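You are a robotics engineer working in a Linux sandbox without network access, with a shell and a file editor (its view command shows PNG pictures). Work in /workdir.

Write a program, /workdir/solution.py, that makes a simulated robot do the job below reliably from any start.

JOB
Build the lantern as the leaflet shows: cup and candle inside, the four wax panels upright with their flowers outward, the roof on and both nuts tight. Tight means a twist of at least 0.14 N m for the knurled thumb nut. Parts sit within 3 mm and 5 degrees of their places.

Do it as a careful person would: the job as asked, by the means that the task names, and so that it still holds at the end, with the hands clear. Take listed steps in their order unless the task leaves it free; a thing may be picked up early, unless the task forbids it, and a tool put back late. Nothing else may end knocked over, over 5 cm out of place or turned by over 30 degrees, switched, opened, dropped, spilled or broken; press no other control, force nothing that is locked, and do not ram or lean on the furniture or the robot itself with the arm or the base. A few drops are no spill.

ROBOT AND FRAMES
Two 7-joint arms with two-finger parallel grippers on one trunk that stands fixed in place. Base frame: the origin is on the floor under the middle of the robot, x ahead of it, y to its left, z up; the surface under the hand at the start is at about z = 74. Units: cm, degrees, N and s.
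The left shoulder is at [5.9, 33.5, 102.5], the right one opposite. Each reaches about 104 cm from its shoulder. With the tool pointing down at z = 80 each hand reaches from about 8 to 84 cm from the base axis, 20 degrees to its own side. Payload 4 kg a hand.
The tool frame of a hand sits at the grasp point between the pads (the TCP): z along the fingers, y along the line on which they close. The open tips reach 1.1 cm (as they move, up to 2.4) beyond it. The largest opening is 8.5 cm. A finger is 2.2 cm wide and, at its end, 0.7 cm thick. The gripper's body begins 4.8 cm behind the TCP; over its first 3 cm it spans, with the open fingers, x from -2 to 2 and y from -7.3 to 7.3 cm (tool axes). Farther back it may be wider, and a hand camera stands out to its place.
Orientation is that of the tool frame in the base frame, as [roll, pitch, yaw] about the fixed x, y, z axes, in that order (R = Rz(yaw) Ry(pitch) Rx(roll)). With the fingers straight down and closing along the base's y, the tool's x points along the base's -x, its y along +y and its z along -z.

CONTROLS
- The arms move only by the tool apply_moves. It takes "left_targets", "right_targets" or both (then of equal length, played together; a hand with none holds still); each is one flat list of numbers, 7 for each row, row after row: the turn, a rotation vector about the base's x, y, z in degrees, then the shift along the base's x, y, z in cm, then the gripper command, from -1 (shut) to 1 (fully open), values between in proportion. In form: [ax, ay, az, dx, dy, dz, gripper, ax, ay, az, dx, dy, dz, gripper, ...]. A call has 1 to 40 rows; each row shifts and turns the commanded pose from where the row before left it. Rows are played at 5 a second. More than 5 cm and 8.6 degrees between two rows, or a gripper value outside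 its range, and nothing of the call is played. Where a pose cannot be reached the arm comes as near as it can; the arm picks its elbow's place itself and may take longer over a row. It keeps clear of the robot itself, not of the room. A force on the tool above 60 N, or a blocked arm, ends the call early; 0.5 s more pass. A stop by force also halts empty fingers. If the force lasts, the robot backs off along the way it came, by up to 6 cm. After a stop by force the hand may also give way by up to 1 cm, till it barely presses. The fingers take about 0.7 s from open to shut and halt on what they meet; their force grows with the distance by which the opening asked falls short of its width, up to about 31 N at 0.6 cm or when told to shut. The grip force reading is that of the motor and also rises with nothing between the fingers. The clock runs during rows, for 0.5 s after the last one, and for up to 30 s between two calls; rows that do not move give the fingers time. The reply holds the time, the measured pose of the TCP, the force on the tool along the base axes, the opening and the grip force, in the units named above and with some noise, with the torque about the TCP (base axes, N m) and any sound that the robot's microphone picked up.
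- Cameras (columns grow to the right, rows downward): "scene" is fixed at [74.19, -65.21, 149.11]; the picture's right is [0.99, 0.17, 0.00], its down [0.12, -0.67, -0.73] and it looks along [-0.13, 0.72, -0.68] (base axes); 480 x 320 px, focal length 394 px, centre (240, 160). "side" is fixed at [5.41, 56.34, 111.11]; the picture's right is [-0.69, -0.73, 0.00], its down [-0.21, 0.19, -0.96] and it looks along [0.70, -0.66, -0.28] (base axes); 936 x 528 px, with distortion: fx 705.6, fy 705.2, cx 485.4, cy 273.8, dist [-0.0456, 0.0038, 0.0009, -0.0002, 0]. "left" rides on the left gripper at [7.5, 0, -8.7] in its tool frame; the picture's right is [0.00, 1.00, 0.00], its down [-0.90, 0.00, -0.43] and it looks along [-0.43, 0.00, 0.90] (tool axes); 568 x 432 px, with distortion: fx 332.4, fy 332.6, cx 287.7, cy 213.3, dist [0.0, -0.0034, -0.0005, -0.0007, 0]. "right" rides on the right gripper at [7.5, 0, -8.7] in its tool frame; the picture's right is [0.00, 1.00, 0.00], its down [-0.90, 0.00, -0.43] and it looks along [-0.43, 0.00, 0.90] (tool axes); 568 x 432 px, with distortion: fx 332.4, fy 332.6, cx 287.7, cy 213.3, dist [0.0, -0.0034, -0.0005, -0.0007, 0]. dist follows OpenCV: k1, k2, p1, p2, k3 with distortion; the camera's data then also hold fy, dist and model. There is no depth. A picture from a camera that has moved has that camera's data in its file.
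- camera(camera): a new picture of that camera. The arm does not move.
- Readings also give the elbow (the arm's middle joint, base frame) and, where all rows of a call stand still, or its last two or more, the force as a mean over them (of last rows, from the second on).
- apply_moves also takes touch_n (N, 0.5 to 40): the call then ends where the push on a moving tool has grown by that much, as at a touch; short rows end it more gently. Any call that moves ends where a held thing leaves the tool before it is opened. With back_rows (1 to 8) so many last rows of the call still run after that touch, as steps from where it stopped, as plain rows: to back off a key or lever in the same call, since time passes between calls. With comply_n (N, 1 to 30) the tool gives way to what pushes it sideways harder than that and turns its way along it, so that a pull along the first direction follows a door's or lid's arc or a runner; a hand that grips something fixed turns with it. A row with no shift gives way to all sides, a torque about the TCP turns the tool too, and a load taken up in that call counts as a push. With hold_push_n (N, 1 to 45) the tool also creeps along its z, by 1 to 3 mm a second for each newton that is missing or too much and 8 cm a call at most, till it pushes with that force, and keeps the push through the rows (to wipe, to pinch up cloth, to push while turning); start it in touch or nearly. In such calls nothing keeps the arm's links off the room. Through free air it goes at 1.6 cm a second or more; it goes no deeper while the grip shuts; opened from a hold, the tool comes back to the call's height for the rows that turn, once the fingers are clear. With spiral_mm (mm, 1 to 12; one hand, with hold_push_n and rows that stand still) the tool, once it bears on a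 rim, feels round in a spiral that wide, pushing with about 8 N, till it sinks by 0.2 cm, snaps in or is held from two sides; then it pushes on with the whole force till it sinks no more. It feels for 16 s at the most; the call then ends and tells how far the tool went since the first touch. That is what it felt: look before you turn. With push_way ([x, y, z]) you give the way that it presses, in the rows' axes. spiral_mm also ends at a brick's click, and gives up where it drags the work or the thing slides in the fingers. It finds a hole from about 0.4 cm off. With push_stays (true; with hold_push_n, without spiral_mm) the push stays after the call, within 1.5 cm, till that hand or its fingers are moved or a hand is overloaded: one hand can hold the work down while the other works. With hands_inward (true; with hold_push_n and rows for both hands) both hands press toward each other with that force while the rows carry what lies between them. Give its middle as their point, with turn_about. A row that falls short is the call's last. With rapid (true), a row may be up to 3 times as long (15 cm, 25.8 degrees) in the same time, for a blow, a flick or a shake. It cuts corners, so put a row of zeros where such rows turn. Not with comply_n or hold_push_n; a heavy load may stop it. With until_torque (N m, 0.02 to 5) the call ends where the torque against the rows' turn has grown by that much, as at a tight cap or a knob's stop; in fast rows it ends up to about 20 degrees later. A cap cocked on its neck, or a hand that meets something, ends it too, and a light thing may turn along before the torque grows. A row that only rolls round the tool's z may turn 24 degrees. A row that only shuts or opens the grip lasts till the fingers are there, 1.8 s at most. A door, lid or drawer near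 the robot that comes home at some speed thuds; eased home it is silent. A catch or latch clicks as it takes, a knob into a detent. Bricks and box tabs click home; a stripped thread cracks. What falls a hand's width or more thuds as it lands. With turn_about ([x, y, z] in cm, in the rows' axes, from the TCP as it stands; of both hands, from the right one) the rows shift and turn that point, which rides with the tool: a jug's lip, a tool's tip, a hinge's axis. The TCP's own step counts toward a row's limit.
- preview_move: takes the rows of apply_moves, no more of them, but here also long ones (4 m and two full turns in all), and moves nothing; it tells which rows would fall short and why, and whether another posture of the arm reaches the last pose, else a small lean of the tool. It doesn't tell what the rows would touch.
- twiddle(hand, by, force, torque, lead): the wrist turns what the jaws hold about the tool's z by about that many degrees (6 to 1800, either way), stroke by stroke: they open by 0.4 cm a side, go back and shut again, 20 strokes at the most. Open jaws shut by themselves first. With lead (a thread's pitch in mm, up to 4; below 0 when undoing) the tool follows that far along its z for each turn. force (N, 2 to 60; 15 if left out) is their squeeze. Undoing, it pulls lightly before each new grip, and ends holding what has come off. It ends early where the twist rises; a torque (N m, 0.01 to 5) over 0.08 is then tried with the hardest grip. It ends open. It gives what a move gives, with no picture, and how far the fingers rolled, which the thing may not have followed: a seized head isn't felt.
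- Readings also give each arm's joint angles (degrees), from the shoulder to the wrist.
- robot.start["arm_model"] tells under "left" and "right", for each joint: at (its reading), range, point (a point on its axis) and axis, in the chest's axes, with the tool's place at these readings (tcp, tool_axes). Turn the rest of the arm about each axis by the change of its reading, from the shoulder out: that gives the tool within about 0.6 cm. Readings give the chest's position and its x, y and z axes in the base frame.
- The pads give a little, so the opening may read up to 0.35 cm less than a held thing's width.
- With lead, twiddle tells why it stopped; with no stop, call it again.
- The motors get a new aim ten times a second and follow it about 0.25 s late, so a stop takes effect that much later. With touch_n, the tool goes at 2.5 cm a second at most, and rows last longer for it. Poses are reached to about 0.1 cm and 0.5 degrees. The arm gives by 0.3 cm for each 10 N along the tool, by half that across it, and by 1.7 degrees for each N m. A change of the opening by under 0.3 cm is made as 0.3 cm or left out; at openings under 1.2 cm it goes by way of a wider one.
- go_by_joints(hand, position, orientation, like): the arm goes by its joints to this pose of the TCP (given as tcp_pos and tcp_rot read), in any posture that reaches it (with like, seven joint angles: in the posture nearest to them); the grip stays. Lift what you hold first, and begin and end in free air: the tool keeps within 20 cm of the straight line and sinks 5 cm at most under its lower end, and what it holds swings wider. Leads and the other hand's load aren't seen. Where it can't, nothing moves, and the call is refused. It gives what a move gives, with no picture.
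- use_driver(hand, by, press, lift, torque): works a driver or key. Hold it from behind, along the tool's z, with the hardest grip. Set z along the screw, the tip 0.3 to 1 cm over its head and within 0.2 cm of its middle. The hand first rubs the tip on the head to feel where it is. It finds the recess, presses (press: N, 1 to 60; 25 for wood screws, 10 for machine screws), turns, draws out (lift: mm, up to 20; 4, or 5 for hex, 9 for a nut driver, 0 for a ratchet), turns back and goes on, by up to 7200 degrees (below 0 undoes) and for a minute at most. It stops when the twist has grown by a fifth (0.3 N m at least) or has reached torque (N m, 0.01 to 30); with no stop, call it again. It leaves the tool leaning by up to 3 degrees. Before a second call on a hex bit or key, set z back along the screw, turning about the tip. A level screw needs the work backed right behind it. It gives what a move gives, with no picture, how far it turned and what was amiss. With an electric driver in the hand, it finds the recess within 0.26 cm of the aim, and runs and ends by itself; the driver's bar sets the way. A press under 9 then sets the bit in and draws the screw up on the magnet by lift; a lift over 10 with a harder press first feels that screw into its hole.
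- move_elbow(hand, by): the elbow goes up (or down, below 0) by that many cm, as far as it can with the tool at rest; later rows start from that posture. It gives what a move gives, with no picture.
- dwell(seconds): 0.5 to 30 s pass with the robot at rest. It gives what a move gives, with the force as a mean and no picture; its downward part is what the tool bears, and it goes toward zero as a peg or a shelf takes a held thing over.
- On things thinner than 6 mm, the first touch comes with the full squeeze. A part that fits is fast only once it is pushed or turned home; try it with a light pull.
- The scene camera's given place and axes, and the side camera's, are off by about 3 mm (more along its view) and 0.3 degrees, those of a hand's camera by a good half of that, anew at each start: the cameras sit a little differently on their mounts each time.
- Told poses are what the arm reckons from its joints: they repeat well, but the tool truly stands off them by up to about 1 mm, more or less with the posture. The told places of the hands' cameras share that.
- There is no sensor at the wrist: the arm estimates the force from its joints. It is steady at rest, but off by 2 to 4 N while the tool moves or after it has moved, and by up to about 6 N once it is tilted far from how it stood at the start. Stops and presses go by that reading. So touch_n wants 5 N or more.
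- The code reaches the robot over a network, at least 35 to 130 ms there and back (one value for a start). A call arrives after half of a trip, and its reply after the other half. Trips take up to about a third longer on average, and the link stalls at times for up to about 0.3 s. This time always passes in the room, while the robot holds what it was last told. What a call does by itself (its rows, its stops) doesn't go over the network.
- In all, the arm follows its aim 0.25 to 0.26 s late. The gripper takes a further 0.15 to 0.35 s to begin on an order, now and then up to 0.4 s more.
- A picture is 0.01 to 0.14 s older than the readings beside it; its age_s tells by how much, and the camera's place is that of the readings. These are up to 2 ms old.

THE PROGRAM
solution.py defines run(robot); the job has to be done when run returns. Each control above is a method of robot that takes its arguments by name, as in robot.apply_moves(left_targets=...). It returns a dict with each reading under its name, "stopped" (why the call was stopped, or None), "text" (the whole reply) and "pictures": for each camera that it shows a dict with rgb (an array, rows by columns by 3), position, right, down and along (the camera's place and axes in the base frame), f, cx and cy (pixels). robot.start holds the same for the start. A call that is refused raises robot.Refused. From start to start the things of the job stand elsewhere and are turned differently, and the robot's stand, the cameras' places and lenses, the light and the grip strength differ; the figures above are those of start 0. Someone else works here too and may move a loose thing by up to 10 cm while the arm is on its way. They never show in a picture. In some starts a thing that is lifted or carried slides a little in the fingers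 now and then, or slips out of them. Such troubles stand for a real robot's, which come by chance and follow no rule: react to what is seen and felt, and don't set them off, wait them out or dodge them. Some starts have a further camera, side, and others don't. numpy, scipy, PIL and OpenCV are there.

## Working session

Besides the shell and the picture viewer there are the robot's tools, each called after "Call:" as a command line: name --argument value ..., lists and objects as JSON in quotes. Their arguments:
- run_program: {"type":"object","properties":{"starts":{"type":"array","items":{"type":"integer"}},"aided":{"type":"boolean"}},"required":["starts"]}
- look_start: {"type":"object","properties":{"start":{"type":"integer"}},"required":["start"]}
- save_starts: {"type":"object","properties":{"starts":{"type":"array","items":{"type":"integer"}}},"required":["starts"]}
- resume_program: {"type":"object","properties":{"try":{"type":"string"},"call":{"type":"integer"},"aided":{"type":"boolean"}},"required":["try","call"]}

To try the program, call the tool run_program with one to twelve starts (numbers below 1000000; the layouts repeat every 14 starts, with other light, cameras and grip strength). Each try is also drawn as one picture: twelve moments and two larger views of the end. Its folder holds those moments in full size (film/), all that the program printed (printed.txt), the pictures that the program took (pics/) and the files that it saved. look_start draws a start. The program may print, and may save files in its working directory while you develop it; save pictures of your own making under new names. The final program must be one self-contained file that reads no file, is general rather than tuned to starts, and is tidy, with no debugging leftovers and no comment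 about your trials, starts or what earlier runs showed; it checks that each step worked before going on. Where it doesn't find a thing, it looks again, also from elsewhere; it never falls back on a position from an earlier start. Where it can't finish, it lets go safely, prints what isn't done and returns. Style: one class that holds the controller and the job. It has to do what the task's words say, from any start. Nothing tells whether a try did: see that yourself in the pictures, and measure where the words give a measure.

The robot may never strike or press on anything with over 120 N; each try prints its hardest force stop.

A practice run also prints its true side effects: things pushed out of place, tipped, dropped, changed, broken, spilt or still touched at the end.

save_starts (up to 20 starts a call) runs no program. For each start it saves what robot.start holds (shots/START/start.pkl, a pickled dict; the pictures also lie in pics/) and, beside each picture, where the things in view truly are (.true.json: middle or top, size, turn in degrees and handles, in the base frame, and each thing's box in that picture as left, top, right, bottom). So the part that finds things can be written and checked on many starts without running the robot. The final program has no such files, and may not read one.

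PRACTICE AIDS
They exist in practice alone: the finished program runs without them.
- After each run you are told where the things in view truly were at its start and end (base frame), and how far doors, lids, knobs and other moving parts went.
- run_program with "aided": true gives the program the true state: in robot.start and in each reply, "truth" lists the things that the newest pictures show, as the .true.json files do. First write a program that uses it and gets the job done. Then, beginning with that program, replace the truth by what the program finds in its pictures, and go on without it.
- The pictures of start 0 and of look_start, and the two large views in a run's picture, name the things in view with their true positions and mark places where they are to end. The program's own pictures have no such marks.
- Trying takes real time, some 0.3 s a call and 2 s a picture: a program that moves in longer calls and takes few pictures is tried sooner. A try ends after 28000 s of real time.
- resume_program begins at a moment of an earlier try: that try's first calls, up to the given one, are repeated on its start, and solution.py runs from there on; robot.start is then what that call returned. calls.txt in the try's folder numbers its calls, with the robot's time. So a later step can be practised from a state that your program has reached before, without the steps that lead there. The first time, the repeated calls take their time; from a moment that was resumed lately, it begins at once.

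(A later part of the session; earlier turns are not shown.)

View /tmp/a.png

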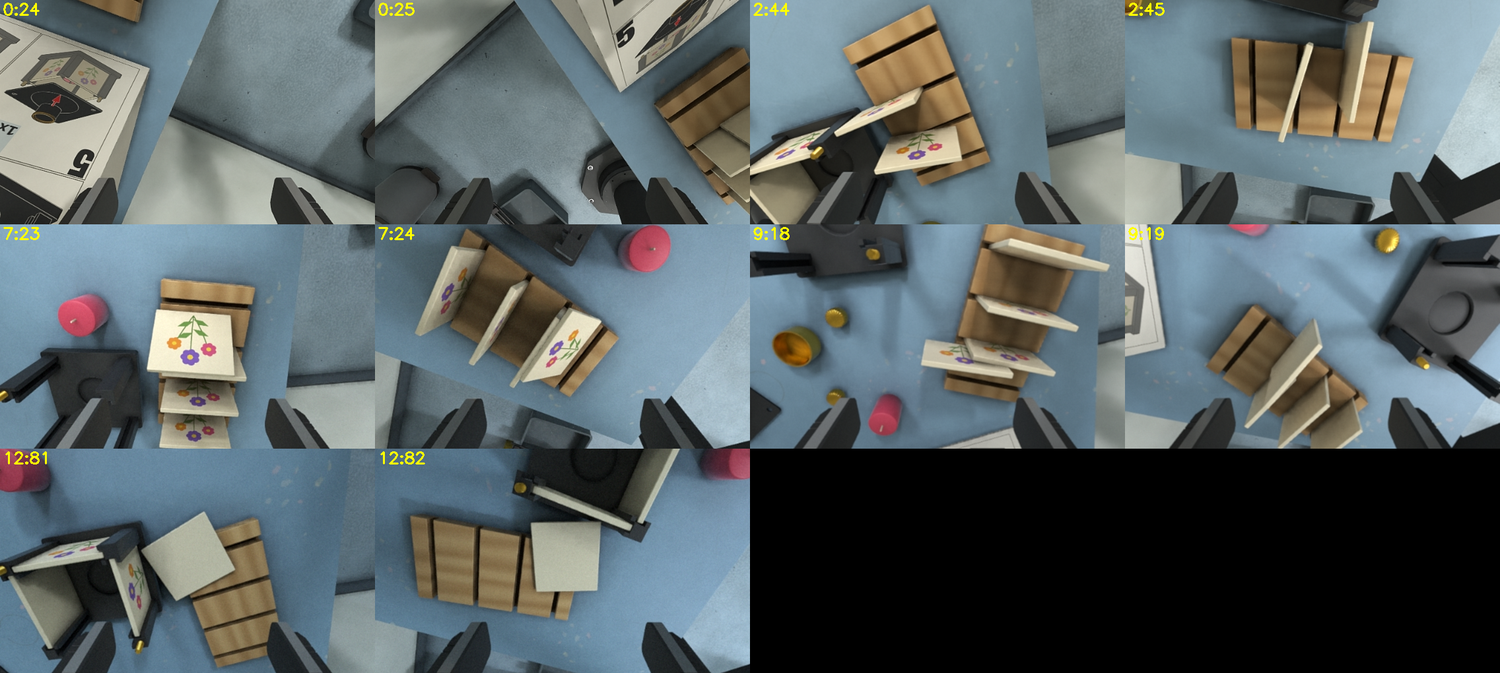

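```bash
cd /workdir && grep -E "^  (> (set_down|pick)|  *fit toppled panel sup 0\.[6-9])" runs/045_start9/log.txt | tail -24 | cut -c1-170; grep -E "fit toppled panel sup 0\.[6-9]" runs/045_start9/log.txt | tail -12 | sed 's/.*->//' ; tail -1 runs/045_start9/log.txt | cut -c1-900; cat dev/mock3.py | head -40
```

```text
      fit toppled panel sup 0.95 n 212 d [-0.09 -0.13 -0.04] r [ 0.9  -1.42  1.72] -> <[ 65.99 -26.97  73.96] y106.7 t1.7>
      fit toppled panel sup 0.96 n 212 d [-0.09 -0.43 -1.99] r [ 1.07 -2.59  1.64] -> <[ 65.99 -26.96  74.01] y106.6 t2.8>
      fit toppled panel sup 0.96 n 238 d [ 0.19 -0.15 -1.3 ] r [21.5   6.85 -3.11] -> <[ 65.97 -26.99  74.  ] y-73.2 t2.6>
  > pick right roof <[ 72.21 -15.03  78.59] y55.4 t0.0>
  > set_down right <[ 54. -18.  74.] y115.4 t0.0> 2.00
      fit toppled panel sup 0.95 n 375 d [-0.11  0.16 -0.08] r [ 0.8  -0.25  1.67] -> <[ 65.98 -26.98  73.92] y106.7 t0.8>
      fit toppled panel sup 0.95 n 375 d [-0.11  0.16 -2.08] r [ 0.81 -0.22 -3.33] -> <[ 65.98 -26.98  73.92] y106.7 t0.8>
      fit toppled panel sup 0.95 n 375 d [-0.11  0.16 -1.38] r [19.98  5.18  1.73] -> <[ 65.98 -26.98  73.92] y-73.3 t0.8>
      fit toppled panel sup 0.99 n 294 d [-0.1  -0.14 -0.11] r [0.16 0.01 1.6 ] -> <[ 65.98 -26.98  73.89] y106.6 t0.2>
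      fit toppled panel sup 0.61 n 139 d [ 0.11  0.24 -0.05] r [-1.23 -2.04  1.32] -> <[ 66.2  -26.59  73.95] y-163.7 t2.4>
      fit toppled panel sup 0.98 n 204 d [ 0.16 -0.76 -2.02] r [ 1.24 -1.18 -3.34] -> <[ 65.94 -26.99  73.98] y106.7 t1.7>
      fit toppled panel sup 0.98 n 194 d [ 0.17 -0.16 -1.29] r [21.25  5.01 -2.84] -> <[ 65.95 -26.99  74.01] y-73.2 t2.6>
  > pick right roof <[ 54.11 -17.98  78.59] y25.1 t0.0>
  > set_down right <[ 54. -18.  74.] y39.1 t0.0> 1.50
      fit toppled panel sup 0.95 n 374 d [-0.11 -0.12 -0.07] r [ 0.66 -0.34  1.63] -> <[ 65.98 -26.95  73.93] y106.6 t0.7>
      fit toppled panel sup 0.95 n 374 d [-0.11 -0.12 -2.07] r [ 0.69 -0.31 -3.37] -> <[ 65.98 -26.95  73.93] y106.6 t0.8>
      fit toppled panel sup 0.95 n 374 d [-0.11  0.18 -1.37] r [19.85  5.09  1.7 ] -> <[ 65.98 -26.95  73.93] y-73.4 t0.7>
      fit toppled panel sup 0.99 n 261 d [-0.08 -0.13 -0.1 ] r [ 0.27 -0.09  1.63] -> <[ 66.   -26.96  73.9 ] y106.6 t0.3>
      fit toppled panel sup 0.69 n 126 d [-0.45  0.1  -0.32] r [-4.33 -0.87  1.56] -> <[ 65.64 -26.74  73.68] y-163.4 t4.4>
      fit toppled panel sup 0.99 n 185 d [-0.38  0.47 -1.98] r [ 2.7   0.75 -3.32] -> <[ 66.   -26.96  74.02] y106.7 t2.8>
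      fit toppled panel sup 0.99 n 250 d [-0.08 -0.13 -1.39] r [-18.76  -6.4   -3.35] -> <[ 66.   -26.96  73.91] y106.6 t0.3>
      fit toppled panel sup 0.64 n 132 d [ 0.16 -0.05 -1.14] r [ 20.81 -14.    -2.11] -> <[ 66.24 -26.89  74.16] y-164.9 t40.2>
  > pick right roof <[ 54.11 -17.94  78.59] y-20.9 t0.0>
  > set_down right <[ 54. -18.  74.] y39.1 t0.0> 1.50
 <[ 65.98 -26.98  73.89] y106.6 t0.2>
 <[ 66.2  -26.59  73.95] y-163.7 t2.4>
 <[ 65.94 -26.99  73.98] y106.7 t1.7>
 <[ 65.95 -26.99  74.01] y-73.2 t2.6>
 <[ 65.98 -26.95  73.93] y106.6 t0.7>
 <[ 65.98 -26.95  73.93] y106.6 t0.8>
 <[ 65.98 -26.95  73.93] y-73.4 t0.7>
 <[ 66.   -26.96  73.9 ] y106.6 t0.3>
 <[ 65.64 -26.74  73.68] y-163.4 t4.4>
 <[ 66.   -26.96  74.02] y106.7 t2.8>
 <[ 66.   -26.96  73.91] y106.6 t0.3>
 <[ 66.24 -26.89  74.16] y-164.9 t40.2>
END ['panel 2', 'panel 3'] cpu 169.952340929 {'frame': '<[44.36 -6.86 74.  ] y34.8 t0.0>', 'panel 2': '<[40.75 -9.37 75.4 ] y-55.2 t0.0>', 'panel 3': '<[41.85 -3.25 75.4 ] y-145.2 t0.0>', 'leaflet': '<[73.6 10.8 74. ] y-39.0 t0.0>', 'block': '<[44.98 12.8  74.  ] y105.6 t0.0>', 'roof': '<[ 54.1  -18.04  74.  ] y39.1 t0.0>', 'cup': '<[60.01 -6.59 74.  ] y0.0 t0.0>', 'candle': '<[63.16  6.34 74.  ] y-0.0 t0.0>', 'nut 1': '<[64.95 -0.45 74.  ] y-0.0 t0.0>', 'nut 2': '<[54.49 -3.7  74.  ] y-0.0 t0.0>', 'toppled panel 1': '<[ 65.98 -26.95  73.93] y-73.4 t0.8>', 'toppled panel 4': '<[ 66.   -26.96  73.91] y-73.4 t0.3>'}
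from mock import *
import copy
rng=np.random.default_rng(int(sys.argv[1])); bad=0; N=int(sys.argv[2]); moves=[]; cpu=[]
class Stop(Exception): pass
for k in range(N):
    n=k%14; b=Mock(n,rng); kind=rng.choice(['toppled nut','upturned nut','toppled candle','leaning nut'],p=[.25,.35,.2,.2]); base=kind.split()[1]
    def ev(s):
        if kind_of(s.next_parts()[0])==base: raise Stop
    try: b.job(ev)
    except Stop: pass
    name0=b.next_parts()[0]
    if rng.random()<.5 and not any(b.ways_to_fit(name0)): b.fetch(name0)
    pass; src=b.where(name0); name=name0.replace(base,kind)
    del b.things[name0]; b.record(name,pose(src[:3,3],rng.uniform(0,360)*UP)); T=nudge(b,name,rng,7); b.log=[]; b.warn={}; t=time.process_time()
    if T is None: continue
    try:
        for step in range(5):
            b.survey(); T2=pose(rng.normal(0,.06,3)*[1,1,0])@b.where(name)@pose(turn=rng.normal(0,3)*UP)
            if 'upt' in name: T2=pose(T2[:3,3])
            b.record(name,T2); b.tip(name); T2=b.where(name)
            if tilt_of(T2)>45:
                tp=KINDS[kind_of(name)].tipped
                T2=min((T2@pose(turn=a*UP)@tp for a in range(0,360,30)),key=tilt_of); del b.things[name]
                name=name.replace('upturned','toppled') if 'upturned' in name else name.replace('toppled ','').replace('leaning ','')
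                b.record(name,T2)
                if name==name0: break
        else: raise Trouble('loop')
        r='ok'; moves.append(step+1)
    except Trouble as e: r=str(e)
    cpu.append(time.process_time()-t)
    bad+=r!='ok'
    if r!='ok' or b.warn or cpu[-1]>20: print(round(cpu[-1]),n,kind,T[:2,3].round(),round(bearing(T[:3,0])),'gapF',b.gaps('frame',T[:3,3]).round(1),r,short(b),b.warn,flush=True)
print('bad',bad,'of',N,np.bincount(moves),np.mean(cpu),np.max(cpu))
```

```bash
cd /workdir && cat mk.sh && wc -l src/*.py && ls dev runs
```

```text
#!/bin/sh
cd /workdir
if [ "$1" = final ]; then cat src/a_vision.py src/b_job.py > solution.py; else cat src/a_vision.py src/b_job.py dev/harness.py $1 > solution.py; fi
cat src/a_vision.py src/b_job.py > dev/sol.py
python -m py_compile solution.py && wc -l solution.py
  648 src/a_vision.py
 1017 src/b_job.py
 1665 total
dev:
a_v2.py
a_v3.py
a_v4.py
a_v5.py
a_v6.py
a_v7.py
a_v8.py
a_v9.py
a_v9pre.py
a_v9wip.py
b_job_old.py
b_v2.py
b_v3.py
b_v4.py
b_v5.py
b_v6.py
b_v7.py
b_v8.py
b_v9.py
b_v9pre.py
b_v9wip.py
cam.py
dv.py
exp_base.py
exp_block.py
exp_cal.py
exp_chaos.py
exp_drop.py
exp_nut.py
exp_pass.py
exp_resume.py
exp_scramble.py
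exp_survey.py
exp_tip.py
exp_truth.py
exp_tw.py
geo_frame.py
geo_rest.py
harness.py
layouts.pkl
lg.sh
lp.sh
lq.sh
lt.sh
mkresume.py
mktruth.sh
mock.py
mock2.py
mock3.py
mock4.py
mock5.py
mock6.py
mounts.pkl
plan_draw.py
rv.py
sheet.py
sheet_nut.py
sol.py
summ.py
t1.py
t2.py
t_c242.py
t_cal.py
t_cal2.py
t_cam.py
t_close.py
t_col.py
t_fit.py
t_fp.py
t_held.py
t_m6.py
t_moved.py
t_n.py
t_ov.py
t_pad2.py
t_pads.py
t_pass.py
t_post.py
t_post2.py
t_prof.py
t_ps.py
t_refind.py
t_roofin.py
t_round.py
t_round2.py
t_search.py
t_slide.py
t_slide2.py
t_slide3.py
t_slide4.py
t_stock.py
t_sz.py
t_table.py
t_tables.py
t_tp.py
t_up.py
tables.pkl
truth.py
vis0.py

runs:
002_start0
003_start5
004_start5
006_start0
006_start1
006_start10
006_start11
006_start2
006_start3
006_start4
006_start5
006_start6
006_start7
006_start8
006_start9
007_start2
008_start2
009_start16
009_start2
009_start3
009_start6
010_start198
010_start199
011_start198
012_start198
013_start198
014_start210
014_start211
014_start213
014_start214
014_start215
014_start217
015_start220
015_start221
015_start222
015_start223
015_start224
015_start225
015_start226
015_start227
015_start228
015_start229
015_start230
015_start231
016_start2
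016_start5
017_start2
017_start5
017_start7
018_start11
018_start19
018_start2
018_start8
019_start232
019_start233
019_start234
019_start235
019_start236
019_start237
019_start238
019_start239
019_start240
019_start241
019_start242
019_start243
020_start244
020_start245
020_start246
020_start247
020_start248
020_start249
020_start250
020_start251
020_start252
020_start253
020_start254
020_start255
021_start256
021_start257
021_start258
021_start259
021_start260
021_start261
021_start262
021_start263
021_start264
021_start265
021_start266
021_start267
022_start259
023_start257
024_start9
025_start268
025_start269
025_start270
025_start271
025_start272
025_start273
025_start274
025_start275
025_start276
025_start277
025_start278
025_start279
026_start2
026_start5
026_start6
026_start8
027_start280
027_start281
027_start282
027_start283
027_start284
027_start285
027_start286
027_start287
027_start288
027_start289
027_start290
027_start291
028_start286
029_start286
030_start286
031_start2
031_start3
031_start5
031_start9
032_start11
032_start12
032_start6
032_start8
033_start2
033_start5
033_start9
034_start13
034_start2
034_start6
034_start9
035_start13
035_start2
035_start6
035_start9
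036_start13
036_start2
036_start6
036_start9
037_start13
038_start292
038_start293
038_start294
038_start295
038_start296
038_start297
038_start298
038_start299
038_start300
038_start301
038_start302
038_start303
039_start0
039_start1
039_start10
039_start12
039_start3
039_start4
039_start7
039_start8
040_start304
040_start305
040_start306
040_start307
040_start308
040_start309
040_start310
040_start311
040_start312
040_start313
040_start314
040_start315
041_start316
041_start317
041_start318
041_start319
041_start320
041_start321
041_start322
041_start323
041_start324
041_start325
041_start326
041_start327
042_start320
043_start312
044_start311
045_start0
045_start11
045_start12
045_start2
045_start3
045_start5
045_start7
045_start9
```

```bash
cd /workdir && sed -n 1,420p src/b_job.py
```

```text
# ---------------------------------------------------------------- the controller and the job

HANDS = ('left', 'right')
ARM_REACH = 72.0        # from the shoulder to the wrist's centre, short of a straight arm
WORK_REACH = 69.3       # the same seen from above, with the hand upright over the frame
HAND_ROOM = 20.0        # between the hands
HIGH = 106.0            # a height of the TCP at which the hand passes over everything
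LOW_LIFT = 1.5          # of a thing that is moved over free table
FINGER_PLAY = 0.8       # between a pad and a part as the hand comes down
TOUCH = 7.0             # the rise in force that counts as a touch
NUT_PITCH = 1.0         # mm
SNUG, TIGHT = 0.15, 0.22    # N m; the job asks for 0.14
NUDGES = ((0, 0), (0, 0), (0.12, 0), (-0.12, 0), (0, 0.12), (0, -0.12))     # of the aim, try after try
LEANS = range(-20, 70, 10)      # of the hand, to reach things that are far off or close to others
TIPPING_LEAN = 55       # of the hand that takes a fallen part; it sets it down leaning the other way
PANEL_LEANS = range(-65, 70, 5)     # of the hand against the face of a toppled panel
ROUNDS, DEAD_ENDS = 20, 4       # after so many fresh looks, or so many that show no way on, the job is given up
PANELS = ('panel 1', 'panel 2', 'panel 3', 'panel 4')
NUTS = ('nut 1', 'nut 2')
STEPS = (('cup',), ('candle',), PANELS, ('roof',), NUTS)

# Where the hands look from, in rounds: the distance and bearing from the shoulder, and the lean.
LOOKOUTS = ({'left': ((50, -23, 12), (70, -18, 25)), 'right': ((52, 22, 12), (76, 15, 25))},
            {'left': ((48, -48, 5), (56, -4, 15), (76, -32, 32)), 'right': ((46, 45, 5), (62, -3, 20), (74, 30, 32))})

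# By what carries a thing: how far it may stray from where it is thought to be, and the poses to try first.
STRAYS = {None: Record(slack=(0.7, 0.7, 0, 0, 0, 3), starts=[pose()]),
          'block': Record(slack=(0.5, 0.2, 0, 1.5, 0, 1), starts=[pose(turn=(lean, 0, 0)) for lean in (0, -4, 4)]),
          'frame': Record(slack=(0.2, 0.2, 0.3, 1.5, 1.5, 1), starts=[pose(z * UP) for z in (0, 0.6, 1.2)])}


class Trouble(Exception):
    """A step did not go as it should."""


class NoWay(Trouble):
    """No way was found to do a step."""


class FellShort(Trouble):
    """An arm came to the end of its reach or of a joint."""


def kind_of(name):
    return name.rstrip(' 1234')


def other_hand(hand):
    return HANDS[1 - HANDS.index(hand)]


def raised(T, height):
    return pose(height * UP) @ T


def drawn_back(tool, way):
    return tool @ pose((0, 0, -way))


def straight(start, goal, pace, swing=0.0):
    """Poses from one to another, pace cm apart at most; swing is their turn about the vertical."""
    shift = (goal - start)[:3, 3]
    rest = turn_of(pose(turn=-swing * UP) @ goal @ inv(start))
    count = int(np.ceil(max(norm(shift) / pace, (abs(swing) + norm(rest)) / min(8.0, 8.0 * pace), 1)))
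    return [pose(start[:3, 3] + share * shift, share * swing * UP) @ pose(turn=share * rest) @ pose(-start[:3, 3])
            @ start for share in np.linspace(0, 1, count + 1)]


def footprint(kind):
    """Points that cover the place which a kind of part takes on the table."""
    rim = square_ring(5.8, 5.8, 8) if kind in ('frame', 'roof') else circle(KINDS[kind].radius, count=12)
    return at_height(np.r_[rim, 0.66 * rim, 0.33 * rim], 0)


def opening_for(name):
    """How far the fingers are open as they come down round a part."""
    return min(PARTS[kind_of(name)].width + 2 * FINGER_PLAY, FULL_OPENING)


def rise_over(kind, seat):
    """How high above its seat a part is carried."""
    return max(PARTS[kind].entry, POST_TOP) + 2.0 - seat[2, 3]


def cheapest(ways):
    return min(ways, key=itemgetter(0))


class LanternBuilder:
    def __init__(self, robot):
        self.robot = robot
        self.readings = dict(robot.start)
        chest = np.array(robot.start['chest position'])
        self.shoulder = {hand: chest + robot.start['arm_model'][hand]['point'][1] for hand in HANDS}
        self.home = {hand: downward((*(self.shoulder[hand][:2] + (41, 0)), HIGH - 2), 0) for hand in HANDS}
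        self.finger_order = {hand: 1.0 for hand in HANDS}
        self.mount = {}         # hand: the correction of its camera's told pose
        self.calibrated = set()     # the hands whose correction was refined over the frame
        self.things = {}        # name: what carries it (None, a hand or a thing) and its pose on that
        self.origin = {}        # kind: the same for the place outside the frame from which one was last taken
        self.panel_foot = None      # where the foot of the panel that was last handled was
        self.table = None       # the lines that bound the table
        self.tried = []         # the grips tried so far
        self.done = []

    # ------------------------------------------------------------ the arms

    def order(self, control, **arguments):
        """Calls a control, keeps its readings and tells why it stopped, if it did."""
        reply = getattr(self.robot, control)(**arguments)
        self.readings.update(reply)
        return reply['stopped'] or ''

    def tool(self, hand):
        T = pose(self.readings[hand + '_tcp_pos'])
        T[:3, :3] = Rotation.from_euler('xyz', self.readings[hand + '_tcp_rot'], degrees=True).as_matrix()
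        return T

    def opening(self, hand):
        return self.readings[hand + '_gripper_width']

    def azimuth(self, hand, T):
        return bearing(T[:3, 3] - self.shoulder[hand])

    def spin(self, hand, T):
        """About how far the last joint is turned in a pose."""
        return wrap(bearing(T[:3, 0]) - self.azimuth(hand, T))

    def swing(self, hand, start, goal, joint=0.0):
        """The turn about the vertical between two poses that the last joint, now about there, allows."""
        spin = joint + wrap(self.spin(hand, start) - joint)
        return self.spin(hand, goal) - spin + wrap(self.azimuth(hand, goal) - self.azimuth(hand, start))

    def span(self, hand, T):
        return norm(T[:2, 3] - self.shoulder[hand][:2])

    def to_wrist(self, hand, T):
        return T[:3, 3] - WRIST * T[:3, 2] - self.shoulder[hand]

    def reaches(self, hand, *poses, leeway=0.0):
        """Whether a hand gets to these poses, well clear of the table, while the other one waits."""
        def possible(T):
            wrist = self.to_wrist(hand, T)
            return (36 - leeway < norm(wrist) <= ARM_REACH + leeway and tilt_of(T) > 113
                    and (T @ CAMERA)[2, 3] > TABLE_Z + 4.5 and wrist_bend(wrist, T) < 108 + leeway
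                    and all(norm(place[:2] - waiting) > HAND_ROOM - leeway for place in (T[:, 3], shoulder + wrist)))

        shoulder, waiting = self.shoulder[hand], self.home[other_hand(hand)][:2, 3]
        return all(map(possible, poses))

    def crew(self, T, radius=0.0):
        """The hands that can work all round a place, out to a radius."""
        return {hand for hand in HANDS if 35 + radius < self.span(hand, T) < WORK_REACH - radius
                and norm((T - self.home[other_hand(hand)])[:2, 3]) > HAND_ROOM + radius}

    def within_reach(self, hand, T):
        """The pose, drawn in toward the shoulder if it lies too far out."""
        wrist = self.to_wrist(hand, T)
        excess = norm(wrist[:2]) - np.sqrt((ARM_REACH + 0.4) ** 2 - wrist[2] ** 2)
        return pose(-max(excess, 0) * toward(bearing(wrist))) @ T

    def rows(self, hand, *ways):
        """The rows that lead through ways of poses."""
        return [[*turn_of(after @ inv(before)), *(after - before)[:3, 3], self.finger_order[hand]]
                for way in ways for before, after in zip(way, way[1:])]

    def still(self, hand):
        return [[0.0] * 6 + [self.finger_order[hand]]]

    def play(self, hand, rows, **options):
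        """Plays rows and tells whether what the options feel for ended them."""
        name = self.load(hand)
        for first in range(0, len(rows), 40):
            self.note_foot(name)
            targets = [float(number) for row in rows[first:first + 40] for number in row]
            stopped = self.order('apply_moves', **{hand + '_targets': targets}, **options)
            if name and ('left the tool' in stopped or self.opening(hand) < PARTS[kind_of(name)].width - 0.35):
                del self.things[name]
                raise Trouble(f'the {name} slipped out of the fingers')
            if stopped and options:
                return True
            if stopped:
                raise Trouble(stopped)
        return False

    def move(self, hand, goal, pace=2.0):
        self.play(hand, self.rows(hand, straight(self.tool(hand), goal, pace)))

    def feel(self, hand, way, force=TOUCH):
        """Goes along a way of (pose, pace) until something resists; tells whether it did."""
        starts = [self.tool(hand)] + [T for T, _ in way]
        lines = [straight(start, goal, pace) for start, (goal, pace) in zip(starts, way)]
        return self.play(hand, self.rows(hand, *lines), touch_n=force)

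    def feel_round(self, hand, radius):
        """Presses the load on a rim and feels for the hole in a spiral."""
        self.play(hand, 2 * self.still(hand), hold_push_n=TOUCH + 1, spiral_mm=10.0 * radius, push_way=[0.0, 0.0, -1.0])

    def set_fingers(self, hand, opening):
        order = min(2 * opening / FULL_OPENING - 1, 1.0)
        if order != self.finger_order[hand]:
            self.finger_order[hand] = order
            self.play(hand, self.still(hand))

    def travel(self, hand, goal, level=None):
        """Goes up to a level, over to the goal and down, turning the way that the last joint allows."""
        start, goal = self.tool(hand), self.within_reach(hand, goal)
        level = self.free_level(hand) if level is None else level
        up, over = [self.within_reach(hand, raised(T, max(level - T[2, 3], 0))) for T in (start, goal)]
        joint = self.readings[hand + '_joint angles'][6] * (1 if hand == 'right' else -1)
        across = [self.within_reach(hand, T) for T in straight(up, over, 3.5, self.swing(hand, up, over, joint))]
        self.play(hand, self.rows(hand, straight(start, up, 2.5), across, straight(over, goal, 2.5)) + self.still(hand))
        if norm(self.tool(hand)[:3, 3] - goal[:3, 3]) > 2:
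            raise FellShort(f'the {hand} hand did not get where it was sent')

    def approach(self, hand, goal, point=(0, 0, 0)):
        """Comes to a pose along the fingers, in steps that take out the arm's error at a point of the tool.

        Tells whether it got there without touching anything.
        """
        way = 0.8
        touched = self.feel(hand, [(drawn_back(goal, way), 0.5)], TOUCH + 1)
        for step in (0.4, 0.4, 0.0, 0.0):
            error = put(drawn_back(goal, way), point) - put(self.tool(hand), point)
            if touched or (step == 0 and norm(error[:2]) < 0.07):
                break
            row = [0, 0, 0, *(0.6 * error + step * goal[:3, 2]), self.finger_order[hand]]
            touched = self.play(hand, [row], touch_n=TOUCH + 1)
            way -= step
        return not touched

    def park(self, hand):
        """Puts a hand aside with its elbow up, where it is out of the other hand's way."""
        def away():
            return norm(self.tool(hand)[:3, 3] - home[:3, 3]) > 1

        home = self.home[hand]
        try:
            if away():
                self.travel(hand, home)
        except FellShort:       # a hand that leans back has to straighten in order to rise
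            tool = self.tool(hand)
            self.move(hand, self.within_reach(hand, downward((*tool[:2, 3], home[2, 3]), bearing(tool[:3, 0]))))
        for _ in range(2):
            try:
                if away() or np.abs(self.readings[hand + '_joint angles'][::2]).max() > 10:
                    self.order('go_by_joints', hand=hand, position=home[:3, 3].tolist(),
                               orientation=[180.0, 0.0, 0.0], like=[0.0, 15.0, 0.0, 90.0, 0.0, 75.0, 0.0])
                return
            except self.robot.Refused:
                self.order('move_elbow', hand=hand, by=40.0)

    def park_both(self):
        for hand in sorted(HANDS, key=lambda hand: abs(self.tool(hand)[1, 3])):
            self.park(hand)

    # ------------------------------------------------------------ what is known of the things

    def where(self, name):
        if name is None:
            return np.eye(4)
        if name in HANDS:
            return self.tool(name)
        if name not in self.things:
            raise NoWay(f'the {name} was not found')
        return self.where(self.things[name].carrier) @ self.things[name].local

    def record(self, name, T, carrier=None):
        self.things[name] = Record(carrier=carrier, local=inv(self.where(carrier)) @ T)

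    def carried_by(self, carrier):
        return [name for name, thing in self.things.items() if thing.carrier == carrier]

    def load(self, hand):
        return next(iter(self.carried_by(hand)), None)

    def note_foot(self, name):
        if name and 'panel' in name:
            self.panel_foot = (self.where(name) @ KINDS[kind_of(name)].tipped)[:3, 3]

    def shapes(self, *but):
        return [moved(KINDS[kind_of(name)].shape, self.where(name)) for name in self.things if name not in but]

    def next_parts(self):
        """The parts of the first step that is not finished."""
        return next(filter(None, ([name for name in step if name not in self.done] for step in STEPS)), [])

    def on_stud(self, name):
        thing = self.things[name]
        return name in NUTS and thing.carrier == 'frame' and norm(STUDS - thing.local[:2, 3], axis=1).min() < 0.4

    def top_of(self, name):
        return self.where(name)[2, 3] + KINDS[kind_of(name)].height

    def free_height(self, load):
        """How high a load is carried: over the other things, but the frame low, as it would swing in the fingers."""
        tops = [self.top_of(name) - TABLE_Z for name in self.things if name not in (load, 'leaflet')]
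        return LOW_LIFT if load == 'frame' else max([STUD_TOP, *tops]) + 2.0

    def free_level(self, hand):
        """The height of the TCP at which the hand and its load pass over the things on the table."""
        load = self.load(hand)
        below = self.tool(hand)[2, 3] - self.where(load)[2, 3] if load else 2.5
        return TABLE_Z + self.free_height(load) + below

    def clearance(self, tool, opening, obstacles):
        balls = hand_balls(opening)
        return np.min(distance(obstacles, put(tool, balls[:, :3])) - balls[:, 3])

    # ------------------------------------------------------------ looking

    def look(self, hand):
        picture = self.robot.camera(camera=hand)['pictures'][hand]
        return make_view(picture, self.tool(hand), self.mount.get(hand, np.eye(4)), self.opening(hand))

    def look_around(self, hand, T):
        """Views of a place on the table from three sides."""
        views = []
        self.park(other_hand(hand))
        for spin in (-120, 0, 120):
            self.travel(hand, downward((*T[:2, 3], TABLE_Z + 17), self.azimuth(hand, T) + spin))
            self.set_fingers(hand, FULL_OPENING)
            views.append(self.look(hand))
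        return views

    def calibrate_roughly(self, views):
        """Finds how a hand's camera sits on its mount from where the pads show, and corrects the views."""
        match = max((fit_mount([view], pads_shape(view.opening), view.tool, np.zeros(6)) for view in views),
                    key=attrgetter('support'))
        mount = match.mount if match.support > 0.5 else pose()
        for view in views:
            view.T = view.T @ mount
        return mount

    def calibrate(self, hand):
        """Refines how a hand's camera sits on its mount, by looking at the frame."""
        frame = self.where('frame')
        views = self.look_around(hand, frame)
        match = fit_mount(views, KINDS['frame'].shape, frame, STRAYS[None].slack, self.shapes('frame'))
        if match.support < 0.55:
            raise Trouble('the frame is no longer where it was')
        self.mount[hand] = self.mount[hand] @ match.mount
        self.calibrated.add(hand)
        self.record('frame', match.T)

    def sight(self, views, name, least=0.35):
        """Refines a thing's pose and tells whether it shows about where it is thought to be."""
        kind, carrier = KINDS[kind_of(name)], self.things[name].carrier
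        lengthwise = kind_of(name) != 'toppled panel'       # from above, the hand hides the ends of that
        slack = np.array(STRAYS[carrier].slack) * [lengthwise, 1, 1, 1, 1, kind.period > 0]
        starts = [self.where(name) @ start for start in STRAYS[carrier].starts]
        match = best_fit(views, kind.shape, starts, slack, self.shapes(name))
        if (name, carrier) == ('roof', None) and match.support < 0.6:
            propped = fit_propped(views, kind.shape, match.T, self.shapes(name))
            match = propped if propped.support > max(match.support + 0.15, 0.55) else match
        if match.support >= least:
            self.record(name, match.T, carrier)
        return match.support >= least

    def likely_places(self, views, name, least):
        """(score, pose) for places on the table that look like a thing and are not taken by another, the best first."""
        others = self.shapes(name, *self.carried_by(name))
        return [(score, T) for score, T in search(views, kind_of(name), WORK_MIDDLE, WORK_SPAN)
                if score > least and not (others and distance(joined(*others), put(T, [UP]))[0] < 0.7)]

    def find_on_table(self, views, name):
        """Searches the whole table for a thing and tells whether it is there; clear edges make up for weak colours."""
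        known = dict(self.things)
        for score, T in self.likely_places(views, name, 0.92 if name == 'leaflet' else 0.6):
            flipped = name in known and known[name].local[:3, 0] @ T[:3, 0] < 0
            self.record(name, T @ pose(turn=180 * flipped * UP))
            if name == 'leaflet' or self.sight(views, name, 0.25 if score > 0.73 else 0.55):
                return True
        self.things = known
        return False

    def find_dropped(self, views, name):
        """Looks from close by for a part that may have fallen over, and tells whether it is there."""
        kind, around = kind_of(name), self.shapes()
        for _, T in self.likely_places(views, name, 0.5)[:3]:
            hand = min(HANDS, key=lambda hand: self.span(hand, T))
            close = [altered(view, screens=around) for view in self.look_around(hand, T)]
            place = search(close, kind, T[:2, 3], 4, 0.2)[0][1][:3, 3]
            posture, match = fit_posture(close, kind, place, around)
            if match.support > 0.4:
                self.record(name.replace(kind, posture), match.T)
                return True
        return False

    def find_toppled_panel(self, views, name):
        """Looks from close by for a panel that has fallen; its foot is the end that is nearer to where that was."""
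        def places(views, centre, span):
            screened = [altered(view, screens=self.shapes('block')) for view in views]
            return [search(screened, 'toppled panel', centre, span, 0.3, rest)[0] for rest in RESTS]

        toppled, foot = KINDS['toppled panel'], self.panel_foot
        _, T = max(places(views, foot, 15), key=itemgetter(0))
        close = self.look_around(min(HANDS, key=lambda hand: self.span(hand, T)), T)
        starts = [start @ pose(turn=turn * UP) for _, start in places(close, T[:2, 3], 5) for turn in (0, 90)]
        match = best_fit(close, toppled.shape, starts, (0.7, 0.7, 0.7, 5, 10, 5), self.shapes())
        if match.support > 0.5 and match.count > 60:
            ends = match.T, match.T @ pose(turn=180 * UP)
            self.record('toppled ' + name, min(ends, key=lambda T: norm((T @ toppled.tipped)[:3, 3] - foot)))

    def find_in_frame(self, views, name):
        """Looks for a part at its free seats in the frame and tells whether it is there."""
        for seat in self.free_seats(name, turns=[0]):
            self.record(name, self.where('frame') @ seat, 'frame')
            if self.sight(views, name, 0.45) and likeness(views, kind_of(name), self.where(name)) > 0.55:
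                return True
            del self.things[name]
        return False

    def find_panels(self, views, names):
        """Finds the panels that stand in the block, more strictly once one of them may have toppled."""
        least = 0.5 if 'panel' in self.origin else 0.25
        for y in SLOTS:
            name = next((name for name in names if name not in self.things), None)
```

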